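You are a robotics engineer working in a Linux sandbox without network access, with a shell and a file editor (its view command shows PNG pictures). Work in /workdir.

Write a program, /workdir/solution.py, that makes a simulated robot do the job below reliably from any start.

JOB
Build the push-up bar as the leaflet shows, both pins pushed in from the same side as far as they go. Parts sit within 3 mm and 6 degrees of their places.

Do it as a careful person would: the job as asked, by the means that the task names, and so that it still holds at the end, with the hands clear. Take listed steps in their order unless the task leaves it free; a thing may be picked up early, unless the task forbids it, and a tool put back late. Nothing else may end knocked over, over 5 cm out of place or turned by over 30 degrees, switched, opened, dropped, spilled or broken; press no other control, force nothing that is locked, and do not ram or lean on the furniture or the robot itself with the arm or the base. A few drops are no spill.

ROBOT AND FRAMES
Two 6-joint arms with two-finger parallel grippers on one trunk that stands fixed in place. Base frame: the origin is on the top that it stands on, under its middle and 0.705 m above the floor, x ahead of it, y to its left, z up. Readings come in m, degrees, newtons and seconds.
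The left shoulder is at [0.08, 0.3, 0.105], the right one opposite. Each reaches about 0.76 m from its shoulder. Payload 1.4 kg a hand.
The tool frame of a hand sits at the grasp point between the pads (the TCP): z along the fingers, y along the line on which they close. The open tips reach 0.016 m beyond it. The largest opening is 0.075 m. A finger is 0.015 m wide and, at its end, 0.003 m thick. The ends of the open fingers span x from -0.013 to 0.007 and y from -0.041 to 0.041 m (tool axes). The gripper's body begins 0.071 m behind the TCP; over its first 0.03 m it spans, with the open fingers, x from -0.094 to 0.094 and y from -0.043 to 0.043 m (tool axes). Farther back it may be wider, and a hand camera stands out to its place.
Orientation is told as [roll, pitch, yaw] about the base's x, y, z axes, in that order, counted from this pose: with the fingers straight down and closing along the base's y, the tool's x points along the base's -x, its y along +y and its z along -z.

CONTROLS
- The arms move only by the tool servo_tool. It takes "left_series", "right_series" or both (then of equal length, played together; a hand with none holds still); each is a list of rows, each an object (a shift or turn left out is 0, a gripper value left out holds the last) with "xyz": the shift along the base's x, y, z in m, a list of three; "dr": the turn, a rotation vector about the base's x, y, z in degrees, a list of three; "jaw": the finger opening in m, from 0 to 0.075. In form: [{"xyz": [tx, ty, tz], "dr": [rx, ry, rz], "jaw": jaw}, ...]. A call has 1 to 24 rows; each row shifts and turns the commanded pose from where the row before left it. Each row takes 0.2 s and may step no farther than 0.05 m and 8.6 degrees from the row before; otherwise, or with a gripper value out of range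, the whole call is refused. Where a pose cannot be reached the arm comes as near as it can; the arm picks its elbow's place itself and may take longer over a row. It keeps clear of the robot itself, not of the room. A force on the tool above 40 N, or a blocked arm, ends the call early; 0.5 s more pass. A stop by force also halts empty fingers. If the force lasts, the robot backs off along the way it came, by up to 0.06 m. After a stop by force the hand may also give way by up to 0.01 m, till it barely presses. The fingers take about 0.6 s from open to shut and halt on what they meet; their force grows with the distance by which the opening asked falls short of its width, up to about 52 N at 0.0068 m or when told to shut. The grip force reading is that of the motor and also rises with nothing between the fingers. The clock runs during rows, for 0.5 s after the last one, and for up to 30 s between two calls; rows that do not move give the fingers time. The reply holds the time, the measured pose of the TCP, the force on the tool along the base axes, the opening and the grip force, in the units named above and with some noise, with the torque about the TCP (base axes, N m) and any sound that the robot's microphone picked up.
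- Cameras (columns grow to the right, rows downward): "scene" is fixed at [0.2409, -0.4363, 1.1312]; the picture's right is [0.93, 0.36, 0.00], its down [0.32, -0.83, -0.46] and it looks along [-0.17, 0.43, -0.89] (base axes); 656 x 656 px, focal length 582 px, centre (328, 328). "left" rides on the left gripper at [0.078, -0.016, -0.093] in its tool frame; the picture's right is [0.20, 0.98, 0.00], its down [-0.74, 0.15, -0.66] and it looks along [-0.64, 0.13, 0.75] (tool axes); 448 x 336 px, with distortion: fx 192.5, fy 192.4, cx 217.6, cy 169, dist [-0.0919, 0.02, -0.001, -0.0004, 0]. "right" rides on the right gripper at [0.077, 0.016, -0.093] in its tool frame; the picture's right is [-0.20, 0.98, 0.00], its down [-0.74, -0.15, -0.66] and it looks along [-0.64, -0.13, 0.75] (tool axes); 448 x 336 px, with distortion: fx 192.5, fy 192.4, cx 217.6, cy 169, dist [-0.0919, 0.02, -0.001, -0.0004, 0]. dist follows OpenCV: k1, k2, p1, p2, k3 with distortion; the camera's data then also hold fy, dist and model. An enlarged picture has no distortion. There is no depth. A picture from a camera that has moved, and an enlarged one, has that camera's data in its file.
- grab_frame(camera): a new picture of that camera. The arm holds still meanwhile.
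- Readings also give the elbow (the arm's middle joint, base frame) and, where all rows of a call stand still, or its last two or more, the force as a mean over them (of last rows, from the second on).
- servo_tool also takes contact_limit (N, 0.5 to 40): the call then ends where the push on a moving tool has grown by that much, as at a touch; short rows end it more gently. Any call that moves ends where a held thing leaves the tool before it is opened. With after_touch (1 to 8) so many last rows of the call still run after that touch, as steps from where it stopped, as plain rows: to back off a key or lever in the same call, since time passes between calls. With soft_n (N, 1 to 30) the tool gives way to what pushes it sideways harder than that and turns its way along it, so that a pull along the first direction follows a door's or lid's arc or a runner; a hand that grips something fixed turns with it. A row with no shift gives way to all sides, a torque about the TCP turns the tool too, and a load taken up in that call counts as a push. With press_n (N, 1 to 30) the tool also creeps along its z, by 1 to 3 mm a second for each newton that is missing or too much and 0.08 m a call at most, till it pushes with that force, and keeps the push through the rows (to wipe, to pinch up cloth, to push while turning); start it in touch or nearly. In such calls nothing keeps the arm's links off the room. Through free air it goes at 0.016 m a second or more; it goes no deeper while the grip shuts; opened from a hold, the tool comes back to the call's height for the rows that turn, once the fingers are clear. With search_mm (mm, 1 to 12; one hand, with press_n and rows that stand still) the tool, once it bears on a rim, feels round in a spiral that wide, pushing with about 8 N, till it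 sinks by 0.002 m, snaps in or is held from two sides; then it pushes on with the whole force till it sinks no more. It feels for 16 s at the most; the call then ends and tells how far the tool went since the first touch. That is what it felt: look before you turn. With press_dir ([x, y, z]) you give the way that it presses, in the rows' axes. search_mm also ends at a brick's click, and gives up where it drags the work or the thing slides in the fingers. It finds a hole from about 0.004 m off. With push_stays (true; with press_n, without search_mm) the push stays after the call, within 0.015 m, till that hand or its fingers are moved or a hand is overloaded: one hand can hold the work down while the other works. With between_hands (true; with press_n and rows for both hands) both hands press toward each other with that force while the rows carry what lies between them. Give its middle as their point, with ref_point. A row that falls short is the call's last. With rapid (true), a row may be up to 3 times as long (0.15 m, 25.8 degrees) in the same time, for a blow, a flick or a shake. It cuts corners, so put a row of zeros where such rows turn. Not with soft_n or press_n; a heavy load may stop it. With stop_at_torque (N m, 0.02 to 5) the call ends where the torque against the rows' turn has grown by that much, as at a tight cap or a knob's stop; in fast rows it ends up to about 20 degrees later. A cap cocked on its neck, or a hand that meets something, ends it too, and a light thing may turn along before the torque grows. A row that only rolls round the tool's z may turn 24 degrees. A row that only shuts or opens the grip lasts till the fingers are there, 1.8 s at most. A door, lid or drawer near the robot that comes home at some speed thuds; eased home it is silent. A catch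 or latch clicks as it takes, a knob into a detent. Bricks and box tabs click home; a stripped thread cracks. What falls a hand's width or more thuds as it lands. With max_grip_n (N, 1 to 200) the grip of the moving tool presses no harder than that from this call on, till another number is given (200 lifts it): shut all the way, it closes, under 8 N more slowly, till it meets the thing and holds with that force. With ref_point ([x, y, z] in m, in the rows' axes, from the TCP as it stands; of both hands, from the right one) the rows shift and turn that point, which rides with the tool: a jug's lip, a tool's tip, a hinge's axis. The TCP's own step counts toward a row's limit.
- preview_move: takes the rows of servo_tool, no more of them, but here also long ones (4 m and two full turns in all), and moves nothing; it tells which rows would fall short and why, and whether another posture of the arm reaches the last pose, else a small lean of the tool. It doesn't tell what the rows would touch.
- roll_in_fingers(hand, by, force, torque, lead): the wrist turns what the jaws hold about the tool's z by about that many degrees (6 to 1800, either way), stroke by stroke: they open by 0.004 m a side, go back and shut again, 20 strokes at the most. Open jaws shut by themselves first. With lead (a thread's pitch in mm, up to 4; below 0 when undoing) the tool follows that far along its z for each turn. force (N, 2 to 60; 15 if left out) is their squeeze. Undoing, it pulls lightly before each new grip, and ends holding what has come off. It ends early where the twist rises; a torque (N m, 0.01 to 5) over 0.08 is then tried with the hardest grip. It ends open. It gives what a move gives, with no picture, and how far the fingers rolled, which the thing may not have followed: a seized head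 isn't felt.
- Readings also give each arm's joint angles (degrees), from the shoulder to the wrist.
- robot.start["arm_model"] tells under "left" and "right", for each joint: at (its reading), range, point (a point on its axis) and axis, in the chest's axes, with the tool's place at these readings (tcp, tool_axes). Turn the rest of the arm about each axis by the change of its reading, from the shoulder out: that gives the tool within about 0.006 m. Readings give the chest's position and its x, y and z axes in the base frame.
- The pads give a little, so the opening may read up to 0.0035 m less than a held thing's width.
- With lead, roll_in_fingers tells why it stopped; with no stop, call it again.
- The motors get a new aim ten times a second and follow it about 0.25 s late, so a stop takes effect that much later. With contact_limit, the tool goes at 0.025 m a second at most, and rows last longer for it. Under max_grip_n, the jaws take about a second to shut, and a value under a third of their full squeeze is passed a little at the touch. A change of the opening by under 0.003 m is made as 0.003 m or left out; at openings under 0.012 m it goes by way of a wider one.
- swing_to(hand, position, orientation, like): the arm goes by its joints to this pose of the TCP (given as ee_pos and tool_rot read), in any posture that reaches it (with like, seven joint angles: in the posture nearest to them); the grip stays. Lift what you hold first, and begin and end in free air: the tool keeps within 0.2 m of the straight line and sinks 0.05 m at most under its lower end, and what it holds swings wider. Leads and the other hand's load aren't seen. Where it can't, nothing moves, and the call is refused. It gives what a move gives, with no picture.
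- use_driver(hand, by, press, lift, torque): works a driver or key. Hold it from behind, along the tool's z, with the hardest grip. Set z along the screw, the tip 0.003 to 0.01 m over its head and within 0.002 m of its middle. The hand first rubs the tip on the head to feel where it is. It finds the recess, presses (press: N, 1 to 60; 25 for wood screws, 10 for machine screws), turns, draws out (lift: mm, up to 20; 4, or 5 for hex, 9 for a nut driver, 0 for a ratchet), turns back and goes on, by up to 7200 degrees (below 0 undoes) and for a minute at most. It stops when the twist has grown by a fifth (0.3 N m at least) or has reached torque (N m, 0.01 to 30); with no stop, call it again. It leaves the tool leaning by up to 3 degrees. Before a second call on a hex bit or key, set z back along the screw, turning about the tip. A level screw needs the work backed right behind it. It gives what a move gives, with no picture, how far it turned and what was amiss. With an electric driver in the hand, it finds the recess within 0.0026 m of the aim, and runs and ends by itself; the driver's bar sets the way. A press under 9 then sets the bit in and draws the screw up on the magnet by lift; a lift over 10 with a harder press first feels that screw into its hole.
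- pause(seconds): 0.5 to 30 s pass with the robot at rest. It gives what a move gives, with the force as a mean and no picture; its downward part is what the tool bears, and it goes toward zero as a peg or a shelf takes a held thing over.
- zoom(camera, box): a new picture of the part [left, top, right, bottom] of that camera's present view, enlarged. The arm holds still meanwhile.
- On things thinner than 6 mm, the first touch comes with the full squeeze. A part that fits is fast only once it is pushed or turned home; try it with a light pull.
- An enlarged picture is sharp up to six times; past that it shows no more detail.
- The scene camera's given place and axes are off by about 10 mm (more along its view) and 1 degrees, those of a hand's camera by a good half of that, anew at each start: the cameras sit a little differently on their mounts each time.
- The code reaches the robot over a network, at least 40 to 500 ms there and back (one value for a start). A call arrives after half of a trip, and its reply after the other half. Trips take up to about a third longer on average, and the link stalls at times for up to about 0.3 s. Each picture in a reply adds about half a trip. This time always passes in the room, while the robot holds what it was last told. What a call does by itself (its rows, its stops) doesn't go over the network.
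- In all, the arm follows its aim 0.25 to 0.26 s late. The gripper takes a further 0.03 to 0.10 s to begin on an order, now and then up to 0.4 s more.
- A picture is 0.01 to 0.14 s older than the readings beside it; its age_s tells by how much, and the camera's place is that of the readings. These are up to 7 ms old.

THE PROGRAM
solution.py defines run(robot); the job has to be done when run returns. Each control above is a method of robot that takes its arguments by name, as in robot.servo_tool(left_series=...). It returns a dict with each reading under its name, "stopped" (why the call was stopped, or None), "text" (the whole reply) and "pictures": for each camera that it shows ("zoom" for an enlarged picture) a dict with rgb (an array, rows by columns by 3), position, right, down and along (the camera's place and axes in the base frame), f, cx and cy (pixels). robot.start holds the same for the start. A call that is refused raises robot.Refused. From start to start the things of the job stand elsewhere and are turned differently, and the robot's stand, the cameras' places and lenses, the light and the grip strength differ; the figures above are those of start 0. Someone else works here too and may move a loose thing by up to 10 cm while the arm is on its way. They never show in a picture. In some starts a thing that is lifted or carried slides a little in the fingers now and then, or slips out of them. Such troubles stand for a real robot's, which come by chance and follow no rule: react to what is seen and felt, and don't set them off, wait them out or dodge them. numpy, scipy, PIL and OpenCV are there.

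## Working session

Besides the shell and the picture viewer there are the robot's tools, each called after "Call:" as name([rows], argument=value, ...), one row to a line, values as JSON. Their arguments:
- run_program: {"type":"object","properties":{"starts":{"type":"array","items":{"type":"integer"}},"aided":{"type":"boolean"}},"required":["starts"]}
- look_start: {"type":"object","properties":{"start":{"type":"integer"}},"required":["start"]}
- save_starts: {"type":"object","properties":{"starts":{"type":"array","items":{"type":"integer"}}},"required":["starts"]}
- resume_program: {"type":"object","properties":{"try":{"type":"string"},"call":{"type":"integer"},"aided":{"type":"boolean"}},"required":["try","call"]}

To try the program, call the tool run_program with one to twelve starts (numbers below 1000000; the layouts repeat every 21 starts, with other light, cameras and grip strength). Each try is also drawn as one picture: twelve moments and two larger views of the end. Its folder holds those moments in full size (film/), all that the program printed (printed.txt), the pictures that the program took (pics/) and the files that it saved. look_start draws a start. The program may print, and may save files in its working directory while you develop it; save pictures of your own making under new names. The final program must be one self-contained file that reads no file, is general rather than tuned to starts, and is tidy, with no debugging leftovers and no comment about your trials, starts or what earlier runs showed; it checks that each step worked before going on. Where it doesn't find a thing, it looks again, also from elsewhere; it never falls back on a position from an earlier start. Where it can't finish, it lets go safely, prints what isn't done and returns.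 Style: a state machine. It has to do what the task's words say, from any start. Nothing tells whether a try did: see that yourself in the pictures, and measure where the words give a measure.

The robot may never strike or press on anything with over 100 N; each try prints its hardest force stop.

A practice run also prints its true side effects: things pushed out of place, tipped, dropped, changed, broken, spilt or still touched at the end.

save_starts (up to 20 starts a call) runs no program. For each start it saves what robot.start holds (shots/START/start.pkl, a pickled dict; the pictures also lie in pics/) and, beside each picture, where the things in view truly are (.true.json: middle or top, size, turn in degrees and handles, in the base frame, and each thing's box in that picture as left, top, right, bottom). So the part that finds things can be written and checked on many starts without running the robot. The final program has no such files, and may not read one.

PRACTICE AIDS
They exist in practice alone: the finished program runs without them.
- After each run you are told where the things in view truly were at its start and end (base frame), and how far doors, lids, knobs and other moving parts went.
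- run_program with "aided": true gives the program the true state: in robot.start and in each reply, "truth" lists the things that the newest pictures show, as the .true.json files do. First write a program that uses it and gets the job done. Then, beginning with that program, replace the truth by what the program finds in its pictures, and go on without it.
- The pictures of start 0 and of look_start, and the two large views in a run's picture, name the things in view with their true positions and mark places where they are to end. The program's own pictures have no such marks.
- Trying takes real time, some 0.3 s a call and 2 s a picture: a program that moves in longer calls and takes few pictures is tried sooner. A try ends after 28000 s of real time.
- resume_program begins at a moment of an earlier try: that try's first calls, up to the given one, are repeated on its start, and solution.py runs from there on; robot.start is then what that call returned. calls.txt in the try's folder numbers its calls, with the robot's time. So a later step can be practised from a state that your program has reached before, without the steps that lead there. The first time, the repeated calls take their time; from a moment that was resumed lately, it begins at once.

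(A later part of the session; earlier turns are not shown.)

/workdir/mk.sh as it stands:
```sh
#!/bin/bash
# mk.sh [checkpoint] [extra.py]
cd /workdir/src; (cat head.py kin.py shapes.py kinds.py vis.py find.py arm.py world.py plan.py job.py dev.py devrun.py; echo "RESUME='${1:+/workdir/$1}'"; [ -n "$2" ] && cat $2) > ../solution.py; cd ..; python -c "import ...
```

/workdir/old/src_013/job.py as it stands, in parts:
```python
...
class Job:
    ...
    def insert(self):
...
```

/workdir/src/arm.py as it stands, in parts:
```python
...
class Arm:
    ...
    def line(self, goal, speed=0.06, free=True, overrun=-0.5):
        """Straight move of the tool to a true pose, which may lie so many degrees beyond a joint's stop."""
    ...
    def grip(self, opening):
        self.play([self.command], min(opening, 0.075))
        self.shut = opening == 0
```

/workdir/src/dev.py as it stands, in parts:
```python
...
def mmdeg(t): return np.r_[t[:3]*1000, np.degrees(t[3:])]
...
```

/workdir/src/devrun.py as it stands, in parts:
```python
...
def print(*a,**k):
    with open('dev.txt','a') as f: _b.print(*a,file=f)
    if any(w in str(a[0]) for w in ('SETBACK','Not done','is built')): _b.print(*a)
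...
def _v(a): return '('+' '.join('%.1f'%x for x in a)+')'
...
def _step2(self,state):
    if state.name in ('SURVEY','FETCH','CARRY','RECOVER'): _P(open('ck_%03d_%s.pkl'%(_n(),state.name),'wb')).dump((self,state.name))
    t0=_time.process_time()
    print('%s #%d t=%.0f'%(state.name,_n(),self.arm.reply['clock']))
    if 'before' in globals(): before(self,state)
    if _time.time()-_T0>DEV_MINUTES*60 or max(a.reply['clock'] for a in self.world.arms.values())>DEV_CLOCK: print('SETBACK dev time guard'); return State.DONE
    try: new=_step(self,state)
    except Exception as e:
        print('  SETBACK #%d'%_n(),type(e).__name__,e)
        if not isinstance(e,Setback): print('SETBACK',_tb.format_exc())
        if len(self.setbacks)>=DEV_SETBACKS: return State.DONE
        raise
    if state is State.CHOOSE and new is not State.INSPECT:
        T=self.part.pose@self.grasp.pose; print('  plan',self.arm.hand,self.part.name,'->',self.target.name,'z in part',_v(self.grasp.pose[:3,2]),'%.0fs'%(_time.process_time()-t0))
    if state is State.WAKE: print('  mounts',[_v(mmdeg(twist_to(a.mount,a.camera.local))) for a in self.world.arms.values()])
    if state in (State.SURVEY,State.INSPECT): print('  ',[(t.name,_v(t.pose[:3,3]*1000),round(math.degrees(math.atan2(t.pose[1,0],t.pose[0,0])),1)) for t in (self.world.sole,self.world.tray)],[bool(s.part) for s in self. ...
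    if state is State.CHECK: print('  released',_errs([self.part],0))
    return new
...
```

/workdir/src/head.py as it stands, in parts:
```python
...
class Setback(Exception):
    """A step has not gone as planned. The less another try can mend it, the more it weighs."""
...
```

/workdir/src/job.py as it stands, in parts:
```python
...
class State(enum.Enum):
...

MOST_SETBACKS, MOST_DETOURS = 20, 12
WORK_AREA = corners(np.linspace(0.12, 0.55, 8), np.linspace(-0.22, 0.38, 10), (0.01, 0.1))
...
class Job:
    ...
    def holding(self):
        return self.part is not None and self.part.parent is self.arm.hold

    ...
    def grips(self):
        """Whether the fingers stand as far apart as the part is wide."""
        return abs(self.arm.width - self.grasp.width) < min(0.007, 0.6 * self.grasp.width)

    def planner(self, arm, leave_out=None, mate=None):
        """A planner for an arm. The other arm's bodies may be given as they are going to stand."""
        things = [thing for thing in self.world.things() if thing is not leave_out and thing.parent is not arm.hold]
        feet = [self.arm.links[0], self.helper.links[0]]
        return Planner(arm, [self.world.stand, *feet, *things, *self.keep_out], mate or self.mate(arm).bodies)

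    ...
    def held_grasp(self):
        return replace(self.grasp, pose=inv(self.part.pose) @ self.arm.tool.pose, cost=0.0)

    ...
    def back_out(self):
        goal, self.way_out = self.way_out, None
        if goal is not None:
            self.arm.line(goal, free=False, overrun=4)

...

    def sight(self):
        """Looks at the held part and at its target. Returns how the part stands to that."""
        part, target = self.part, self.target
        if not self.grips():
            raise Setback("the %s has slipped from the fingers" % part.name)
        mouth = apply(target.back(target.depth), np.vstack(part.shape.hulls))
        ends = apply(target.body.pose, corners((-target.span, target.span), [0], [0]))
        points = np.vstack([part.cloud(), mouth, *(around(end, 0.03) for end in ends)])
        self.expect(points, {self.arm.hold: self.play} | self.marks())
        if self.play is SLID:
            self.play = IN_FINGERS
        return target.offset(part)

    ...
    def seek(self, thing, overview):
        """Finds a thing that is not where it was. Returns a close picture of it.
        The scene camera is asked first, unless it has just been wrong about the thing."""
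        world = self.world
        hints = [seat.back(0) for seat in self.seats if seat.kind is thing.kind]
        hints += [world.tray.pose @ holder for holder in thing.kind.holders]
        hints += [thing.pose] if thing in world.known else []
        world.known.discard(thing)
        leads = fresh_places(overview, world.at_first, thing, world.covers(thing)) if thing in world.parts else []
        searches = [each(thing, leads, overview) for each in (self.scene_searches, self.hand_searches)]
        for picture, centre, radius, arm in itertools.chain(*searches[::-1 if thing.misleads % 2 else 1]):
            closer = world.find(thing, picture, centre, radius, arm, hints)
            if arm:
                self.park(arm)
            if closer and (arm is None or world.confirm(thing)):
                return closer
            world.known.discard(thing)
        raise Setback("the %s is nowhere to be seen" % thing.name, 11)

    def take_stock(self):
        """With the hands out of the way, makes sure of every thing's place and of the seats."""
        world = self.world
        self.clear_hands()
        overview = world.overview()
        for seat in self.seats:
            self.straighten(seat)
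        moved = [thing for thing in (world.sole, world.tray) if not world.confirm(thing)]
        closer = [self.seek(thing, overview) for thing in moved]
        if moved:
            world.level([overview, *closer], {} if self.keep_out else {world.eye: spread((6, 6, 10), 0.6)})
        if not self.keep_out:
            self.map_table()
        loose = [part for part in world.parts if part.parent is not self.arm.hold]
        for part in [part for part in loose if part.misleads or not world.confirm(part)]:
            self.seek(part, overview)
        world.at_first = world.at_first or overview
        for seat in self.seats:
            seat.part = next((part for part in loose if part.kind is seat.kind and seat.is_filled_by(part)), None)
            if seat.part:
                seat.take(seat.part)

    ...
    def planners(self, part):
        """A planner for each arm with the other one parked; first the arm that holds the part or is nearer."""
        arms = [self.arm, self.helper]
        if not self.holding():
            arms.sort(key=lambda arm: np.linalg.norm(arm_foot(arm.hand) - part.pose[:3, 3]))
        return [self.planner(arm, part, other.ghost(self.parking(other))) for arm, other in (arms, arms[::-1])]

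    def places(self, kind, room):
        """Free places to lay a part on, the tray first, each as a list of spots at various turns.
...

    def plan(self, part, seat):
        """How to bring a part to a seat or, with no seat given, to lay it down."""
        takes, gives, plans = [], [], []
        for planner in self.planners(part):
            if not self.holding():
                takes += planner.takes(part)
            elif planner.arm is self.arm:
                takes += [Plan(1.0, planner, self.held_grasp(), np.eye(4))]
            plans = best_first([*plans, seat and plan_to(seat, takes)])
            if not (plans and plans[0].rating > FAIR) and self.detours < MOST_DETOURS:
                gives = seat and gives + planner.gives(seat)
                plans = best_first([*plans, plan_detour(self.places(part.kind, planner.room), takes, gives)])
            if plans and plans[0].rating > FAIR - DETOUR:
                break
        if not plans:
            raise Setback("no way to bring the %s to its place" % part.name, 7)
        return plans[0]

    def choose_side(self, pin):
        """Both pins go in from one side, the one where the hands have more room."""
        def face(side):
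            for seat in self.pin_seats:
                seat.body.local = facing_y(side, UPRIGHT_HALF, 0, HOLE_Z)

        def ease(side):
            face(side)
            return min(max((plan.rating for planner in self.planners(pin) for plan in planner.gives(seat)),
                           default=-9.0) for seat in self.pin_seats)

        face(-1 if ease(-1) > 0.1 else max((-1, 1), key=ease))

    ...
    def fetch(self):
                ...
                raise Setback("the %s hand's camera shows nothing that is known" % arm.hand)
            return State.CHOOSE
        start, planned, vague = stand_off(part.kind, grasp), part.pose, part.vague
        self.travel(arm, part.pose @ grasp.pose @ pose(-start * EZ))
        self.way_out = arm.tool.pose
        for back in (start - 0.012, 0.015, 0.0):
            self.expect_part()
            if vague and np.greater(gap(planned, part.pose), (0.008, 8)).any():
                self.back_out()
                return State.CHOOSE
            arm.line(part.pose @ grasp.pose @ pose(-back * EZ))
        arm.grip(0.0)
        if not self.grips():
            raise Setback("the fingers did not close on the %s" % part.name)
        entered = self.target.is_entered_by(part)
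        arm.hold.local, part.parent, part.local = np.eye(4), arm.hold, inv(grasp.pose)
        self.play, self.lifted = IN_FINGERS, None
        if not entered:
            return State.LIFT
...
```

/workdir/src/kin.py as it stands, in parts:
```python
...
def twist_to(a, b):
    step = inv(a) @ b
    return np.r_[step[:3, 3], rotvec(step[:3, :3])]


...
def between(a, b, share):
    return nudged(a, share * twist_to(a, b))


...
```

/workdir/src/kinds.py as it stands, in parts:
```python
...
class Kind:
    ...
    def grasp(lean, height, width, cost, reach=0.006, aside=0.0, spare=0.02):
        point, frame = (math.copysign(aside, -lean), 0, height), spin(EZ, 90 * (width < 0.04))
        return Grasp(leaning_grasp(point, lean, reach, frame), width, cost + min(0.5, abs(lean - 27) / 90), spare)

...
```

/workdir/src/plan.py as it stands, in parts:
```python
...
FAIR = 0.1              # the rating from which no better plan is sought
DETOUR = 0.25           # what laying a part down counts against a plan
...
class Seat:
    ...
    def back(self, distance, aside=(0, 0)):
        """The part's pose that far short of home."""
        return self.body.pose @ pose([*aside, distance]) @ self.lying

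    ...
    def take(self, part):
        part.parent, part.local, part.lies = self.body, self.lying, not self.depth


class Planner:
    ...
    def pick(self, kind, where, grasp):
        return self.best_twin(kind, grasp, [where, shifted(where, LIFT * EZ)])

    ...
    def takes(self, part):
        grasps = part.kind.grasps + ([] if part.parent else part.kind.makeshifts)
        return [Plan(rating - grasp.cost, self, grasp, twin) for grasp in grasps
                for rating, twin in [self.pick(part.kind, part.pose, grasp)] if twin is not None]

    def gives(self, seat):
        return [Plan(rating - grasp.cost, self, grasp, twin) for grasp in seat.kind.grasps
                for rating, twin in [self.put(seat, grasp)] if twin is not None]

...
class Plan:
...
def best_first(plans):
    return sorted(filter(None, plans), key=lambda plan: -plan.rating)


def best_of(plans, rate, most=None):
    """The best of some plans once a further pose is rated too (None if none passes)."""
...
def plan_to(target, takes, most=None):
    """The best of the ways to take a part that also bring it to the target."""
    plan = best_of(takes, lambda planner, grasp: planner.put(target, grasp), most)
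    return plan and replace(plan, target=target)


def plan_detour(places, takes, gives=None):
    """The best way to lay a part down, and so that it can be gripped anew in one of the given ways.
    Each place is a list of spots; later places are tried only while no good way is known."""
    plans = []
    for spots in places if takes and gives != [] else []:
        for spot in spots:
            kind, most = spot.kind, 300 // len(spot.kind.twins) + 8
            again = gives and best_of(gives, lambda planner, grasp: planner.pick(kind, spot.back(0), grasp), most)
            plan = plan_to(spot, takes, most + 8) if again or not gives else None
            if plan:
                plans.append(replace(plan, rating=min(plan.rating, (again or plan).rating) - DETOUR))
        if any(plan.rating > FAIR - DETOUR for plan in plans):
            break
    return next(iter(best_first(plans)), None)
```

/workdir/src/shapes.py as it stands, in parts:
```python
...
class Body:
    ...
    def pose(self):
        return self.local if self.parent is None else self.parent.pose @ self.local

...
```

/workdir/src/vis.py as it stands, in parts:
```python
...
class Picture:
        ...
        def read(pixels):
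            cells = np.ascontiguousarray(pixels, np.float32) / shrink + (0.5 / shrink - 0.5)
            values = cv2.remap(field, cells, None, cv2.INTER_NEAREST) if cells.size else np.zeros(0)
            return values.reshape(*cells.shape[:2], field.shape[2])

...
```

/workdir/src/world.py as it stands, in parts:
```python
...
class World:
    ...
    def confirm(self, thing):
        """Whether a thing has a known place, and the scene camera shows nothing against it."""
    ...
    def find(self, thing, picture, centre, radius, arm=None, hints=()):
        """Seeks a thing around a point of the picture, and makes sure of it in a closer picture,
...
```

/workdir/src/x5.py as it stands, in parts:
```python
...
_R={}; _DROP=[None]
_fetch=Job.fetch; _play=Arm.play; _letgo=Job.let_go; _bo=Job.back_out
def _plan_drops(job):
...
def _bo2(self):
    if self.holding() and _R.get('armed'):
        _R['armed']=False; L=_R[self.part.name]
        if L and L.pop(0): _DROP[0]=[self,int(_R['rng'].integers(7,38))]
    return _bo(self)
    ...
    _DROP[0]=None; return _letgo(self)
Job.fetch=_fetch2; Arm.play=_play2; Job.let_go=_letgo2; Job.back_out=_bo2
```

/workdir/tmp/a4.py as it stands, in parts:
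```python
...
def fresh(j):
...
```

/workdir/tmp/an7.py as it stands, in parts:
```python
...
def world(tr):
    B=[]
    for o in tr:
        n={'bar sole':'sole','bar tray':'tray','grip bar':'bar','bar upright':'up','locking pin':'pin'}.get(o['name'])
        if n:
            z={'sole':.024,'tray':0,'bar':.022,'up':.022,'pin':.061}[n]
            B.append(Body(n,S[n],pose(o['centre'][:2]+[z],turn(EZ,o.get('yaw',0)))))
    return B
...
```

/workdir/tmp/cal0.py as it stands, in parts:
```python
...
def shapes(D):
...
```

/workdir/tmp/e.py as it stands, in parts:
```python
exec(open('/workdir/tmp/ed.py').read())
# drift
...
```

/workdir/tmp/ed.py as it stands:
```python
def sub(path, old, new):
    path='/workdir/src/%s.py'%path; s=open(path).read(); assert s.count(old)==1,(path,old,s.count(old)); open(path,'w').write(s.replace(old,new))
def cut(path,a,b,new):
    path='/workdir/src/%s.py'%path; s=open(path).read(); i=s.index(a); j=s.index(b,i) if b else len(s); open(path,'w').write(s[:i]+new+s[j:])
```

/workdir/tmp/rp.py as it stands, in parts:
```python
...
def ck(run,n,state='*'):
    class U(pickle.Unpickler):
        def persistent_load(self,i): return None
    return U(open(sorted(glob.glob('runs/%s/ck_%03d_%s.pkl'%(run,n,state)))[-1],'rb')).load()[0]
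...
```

```bash
cd /workdir; cat > tmp/a5.py <<'E'
__name__='x'
exec(open('/workdir/tmp/a4.py').read())
j=fresh(ck('025_start10',140,'RECOVER')); t=j.part; seat=j.seats[1]
pls=j.planners(t); takes=[p for pl in pls for p in pl.takes(t)]; gives=[p for pl in pls for p in pl.gives(seat)]
print(len(takes),len(gives))
for p in best_first(takes): print(' take',p.planner.arm.hand,round(p.rating,2),p.grasp.width,p.grasp.pose[:3,2],p.grasp.pose[:3,3]*1000)
for p in best_first(gives)[:40:3]: print(' give',p.planner.arm.hand,round(p.rating,2),p.grasp.width,p.grasp.pose[:3,2])
for spots in j.places(t.kind,pls[0].room):
    if not spots: print('none'); continue
    ag=[best_of(gives,lambda planner,grasp: planner.pick(t.kind,s.back(0),grasp),158) for s in spots]
    pu=[plan_to(s,takes) for s in spots]
    print(spots[0].body.pose[:3,3],len(spots),'again',sum(map(bool,ag)),'put',sum(map(bool,pu)),'both',sum(bool(a and b) for a,b in zip(ag,pu)))
E
python tmp/a5.py
```

```text
21 22
 take left 0.03 0.05 [-0.95  0.    0.31] [15.61  0.   12.53]
 take left 0.03 0.05 [-0.95  0.    0.31] [15.61  0.   37.53]
 take left 0.03 0.05 [-1.  0. -0.] [16.  0. 15.]
 take left -0.03 0.05 [-0.95  0.    0.31] [21.61  0.   12.53]
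 take left -0.03 0.05 [-0.95  0.    0.31] [21.61  0.   37.53]
 take left -0.03 0.05 [-1.  0. -0.] [22.  0. 15.]
 take left -0.12 0.05 [-1.  0. -0.] [16.  0. 40.]
 take left -0.18 0.05 [-0.95  0.    0.31] [15.61  0.   57.53]
 take left -0.25 0.05 [-1.  0. -0.] [16.  0. 60.]
 take left -0.25 0.05 [-1.  0. -0.] [22.  0. 40.]
 take left -0.31 0.05 [-0.95  0.   -0.31] [21.61  0.   17.47]
 take left -0.32 0.05 [-0.95  0.    0.31] [21.61  0.   57.53]
 take left -0.33 0.05 [-0.95  0.   -0.31] [15.61  0.   17.47]
 take right -0.38 0.03 [-0. -1. -0.] [ 0. 22. 15.]
 take left -0.39 0.05 [-1.  0. -0.] [22.  0. 60.]
 take left -0.57 0.05 [-1.  0. -0.] [16.  0. 85.]
 take left -0.6 0.05 [-1.  0. -0.] [22.  0. 85.]
 take left -0.63 0.05 [-0.95  0.    0.31] [15.61  0.   82.53]
 take right -0.76 0.03 [-0. -1. -0.] [ 0. 16. 15.]
 take left -0.78 0.05 [-0.95  0.    0.31] [21.61  0.   82.53]
 take right -0.81 0.03 [-0.   -0.95 -0.31] [ 0.   21.61 17.47]
 give right 1.0 0.05 [ 0.45  0.   -0.89]
 give right 0.9 0.05 [ 0.45  0.   -0.89]
 give left 0.8 0.03 [ 0.    0.45 -0.89]
 give left 0.44 0.03 [ 0.    0.71 -0.71]
 give left 0.19 0.05 [ 0.16  0.   -0.99]
 give left 0.05 0.05 [ 0.31  0.   -0.95]
 give left -0.06 0.05 [-0.16  0.   -0.99]
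 give left -0.32 0.05 [-0.31  0.   -0.95]
none
none
[0.18 0.   0.02] 16 again 12 put 4 both 0
none
none
[0.24 0.06 0.02] 20 again 13 put 6 both 0
none
[0.12 0.06 0.  ] 16 again 13 put 2 both 0
none
[0.18 0.12 0.  ] 16 again 13 put 2 both 0
[ 0.24 -0.06  0.  ] 20 again 12 put 6 both 0
none
[0.3 0.  0. ] 20 again 12 put 6 both 0
none
none
[0.12 0.12 0.  ] 36 again 12 put 17 both 0
none
[ 0.18 -0.12  0.  ] 23 again 13 put 6 both 0
[0.18 0.18 0.  ] 36 again 13 put 8 both 0
[0.24 0.18 0.  ] 23 again 12 put 3 both 0
[0.36 0.06 0.  ] 25 again 13 put 9 both 0
[ 0.12 -0.12  0.  ] 15 again 8 put 5 both 0
[0.12 0.18 0.  ] 36 again 7 put 7 both 0
[0.3  0.18 0.  ] 21 again 12 put 2 both 0
[0.36 0.12 0.  ] 21 again 12 put 3 both 0
[0.18 0.24 0.  ] 36 again 6 put 7 both 0
[0.24 0.24 0.  ] 35 again 12 put 7 both 0
[ 0.12 -0.18  0.  ] 36 again 5 put 6 both 0
none
[0.12 0.24 0.  ] 26 again 0 put 0 both 0
none
none
none
[0.42 0.18 0.  ] 2 again 2 put 0 both 0
[0.18 0.3  0.  ] 36 again 1 put 6 both 0
[0.24 0.3  0.  ] 36 again 15 put 9 both 0
[0.12 0.3  0.  ] 5 again 0 put 0 both 0
[0.3 0.3 0. ] 20 again 13 put 2 both 0
none
none
none
[0.3  0.36 0.  ] 36 again 14 put 8 both 0
none
none
[0.36 0.36 0.  ] 19 again 12 put 1 both 0
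[0.48 0.3  0.  ] 16 again 12 put 2 both 0
none
none
none
none
[0.54 0.36 0.  ] 12 again 6 put 0 both 0
```

```bash
cd /workdir; python - <<'E'
exec(open('tmp/ed.py').read())
cut('plan','def plan_detour',None,'''def regrip(spot, gives):
    """The best of the given ways to hold a part that can also take it from a spot."""
    most = 300 // len(spot.kind.twins) + 8
    return best_of(gives, lambda planner, grasp: planner.pick(spot.kind, spot.back(0), grasp), most)


def plan_detour(places, takes, gives=None):
    """The best way to lay a part down, and so that it can be gripped anew in one of the given ways.
    Each place is a list of spots; later places are tried only while no good way is known."""
    plans = []
    for spots in places if takes and gives != [] else []:
        for spot in spots:
            again = gives and regrip(spot, gives)
            plan = plan_to(spot, takes, 300 // len(spot.kind.twins) + 16) if again or not gives else None
            if plan:
                plans.append(replace(plan, rating=min(plan.rating, (again or plan).rating) - DETOUR))
        if any(plan.rating > FAIR - DETOUR for plan in plans):
            break
    return next(iter(best_first(plans)), None)


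def onward(places, planners, gives):
    """The ways to hold a part that can lay it down where it can be gripped anew in one of the given ways."""
    spots = (spot for spots in places for spot in spots if regrip(spot, gives))
    ways = [plan for spot in itertools.islice(spots, 0, 80, 5) for planner in planners for plan in planner.gives(spot)]
    return list({(plan.planner, id(plan.grasp)): plan for plan in best_first(ways)[::-1]}.values())
''')
cut('job','    def plan(self','    def choose_side','''    def plan(self, part, seat):
        """How to bring a part to a seat: straight, or by laying it down once or twice to grip it anew.
        With no seat given, how to lay it down."""
        planners, takes, gives, plans = self.planners(part), [], [], []
        may_detour = self.detours < MOST_DETOURS or not seat
        for planner in planners:
            if not self.holding():
                takes += planner.takes(part)
            elif planner.arm is self.arm:
                takes += [Plan(1.0, planner, self.held_grasp(), np.eye(4))]
            plans = best_first([*plans, seat and plan_to(seat, takes)])
            if may_detour and not (plans and plans[0].rating > FAIR):
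                gives = seat and gives + planner.gives(seat)
                plans = best_first([*plans, plan_detour(self.places(part.kind, planner.room), takes, gives)])
            if plans and plans[0].rating > FAIR - DETOUR:
                break
        if may_detour and takes and gives and not plans:
            places = list(self.places(part.kind, planners[0].room))
            plans = best_first([plan_detour(places, takes, onward(places, planners, gives))])
        if not plans:
            raise Setback("no way to bring the %s to its place" % part.name, 7)
        return plans[0]

''')
E
cat > tmp/a6.py <<'E'
__name__='x'
exec(open('/workdir/tmp/a4.py').read())
j=fresh(ck('025_start10',140,'RECOVER')); t=j.part; seat=j.seats[1]
for k in range(4):
    t0=time.time(); p=j.plan(t,seat); print(round(p.rating,2),p.planner.arm.hand,p.target.name,p.grasp.pose[:3,2],p.target.back(0)[:3,3],p.target.back(0)[2,:3],'%.0fs'%(time.time()-t0))
    if p.target is seat: break
    p.target.take(t)
E
python tmp/a6.py
```

```text
-0.22 left spot [-0.95  0.    0.31] [0.13 0.15 0.01] [-1.  0.  0.] 104s
0.25 left spot [ 0.89  0.   -0.45] [0.18 0.   0.04] [0. 0. 1.] 1s
0.68 left second upright [ 0.    0.59 -0.81] [0.27 0.1  0.02] [0. 0. 1.] 0s
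```

```bash
cd /workdir; python - <<'E'
exec(open('tmp/ed.py').read())
sub('job','''        for part in [part for part in loose if part.misleads or not world.confirm(part)]:
            self.seek(part, overview)
''','''        for part in [part for part in loose if part.misleads]:
            world.known.discard(part)
        doubtful = [part for part in loose if not world.confirm(part)]
        for part in sorted(doubtful, key=lambda part: part in world.known):
            if not world.confirm(part):
                self.seek(part, overview)
''')
sub('job','''    def sight(self):
        """Looks at the held part and at its target. Returns how the part stands to that."""
        part, target = self.part, self.target
        if not self.grips():
            raise Setback("the %s has slipped from the fingers" % part.name)
''','''    def expect_grip(self):
        if not self.grips():
            raise Setback("the %s is not between the fingers" % self.part.name)

    def sight(self):
        """Looks at the held part and at its target. Returns how the part stands to that."""
        part, target = self.part, self.target
        self.expect_grip()
''')
sub('job','''        if not self.grips():
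            raise Setback("the fingers did not close on the %s" % part.name)
''','''        self.expect_grip()
''')
sub('job','''        self.back_out()
        sag = ''','''        self.back_out()
        self.expect_grip()
        sag = ''')
s=open('src/x5.py').read()
s=s.replace("_fetch=Job.fetch;","_fetch=Job.lift;").replace("Job.fetch=_fetch2","Job.lift=_fetch2")
s=s.replace("""        if L and L.pop(0): _DROP""","""        if self.part.name=='upright' and not _R.get('slid') and _R['rng'].random()<.3:
            _R['slid']=True; print('   SLIDE'); a=self.arm; a.grip(self.grasp.width+.006); goal=self.way_out; self.way_out=None
            a.line(between(a.tool.pose,goal,_R['rng'].uniform(.3,.95)),free=False); a.grip(0.0); return a.line(goal,free=False)
        if L and L.pop(0): _DROP""")
open('src/x5.py','w').write(s)
s=open('src/devrun.py').read()
s=s.replace("if state is State.CHOOSE and","if state is State.LIFT: print('  lifted',_v(mmdeg(twist_to(np.eye(4),self.arm.hold.local))))\n    if state is State.CHOOSE and")
open('src/devrun.py','w').write(s)
E
cat > tmp/lint.sh <<'E'
cd /workdir/src; cat head.py kin.py shapes.py kinds.py vis.py find.py arm.py world.py plan.py job.py > ../tmp/final.py; cd ..; awk 'length>120{print FILENAME": "FNR": "length}' tmp/final.py; python -m pyflakes tmp/final.py 2>/dev/null; python -c "import sys; sys.path.insert(0,'tmp'); import final"; wc -l tmp/final.py
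E
bash tmp/lint.sh; sed -n '/def recover/,/def give_up/p' src/job.py; ./mk.sh "" x5.py
```

```text
2341 tmp/final.py
    def recover(self):
        """A part that is still held gets a second try before everything is looked over again."""
        arm, self.play = self.arm, SLID
        for each in (self.arm, self.helper):
            each.drift.unsettle()
            each.rebase()
        if self.holding() and (self.lifted is None or not self.grips()):
            self.part.place(self.part.pose)
            self.world.known.discard(self.part)
            if self.lifted is None:
                self.open_hand()
        if arm.shut and not self.holding():
            arm.grip(self.grasp.opening)
        self.back_out()
        if self.holding() and not self.retried:
            self.retried = True
            return State.CARRY
        if self.grasp:
            arm.failures.append(self.tool_at(self.target.back(0)) if self.holding()
                                else self.part.pose @ self.grasp.pose)
        return State.SURVEY

    def give_up(self):
```

```bash
cd /workdir; python - <<'E'
exec(open('tmp/ed.py').read())
sub('job','MOST_SETBACKS, MOST_DETOURS = 20, 12','MOST_SETBACKS, MOST_DETOURS = 30, 16')
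sub('job','is nowhere to be seen" % thing.name, 11)','is nowhere to be seen" % thing.name, 16)')
sub('job','to its place" % part.name, 7)','to its place" % part.name, 11)')
E
./mk.sh "" x5.py; cp -r src old/src_026; df -h /workdir | tail -1; du -sh runs
```

```text
/dev/vda        252G  9.1G   73G  12% /
6.2G	runs
```

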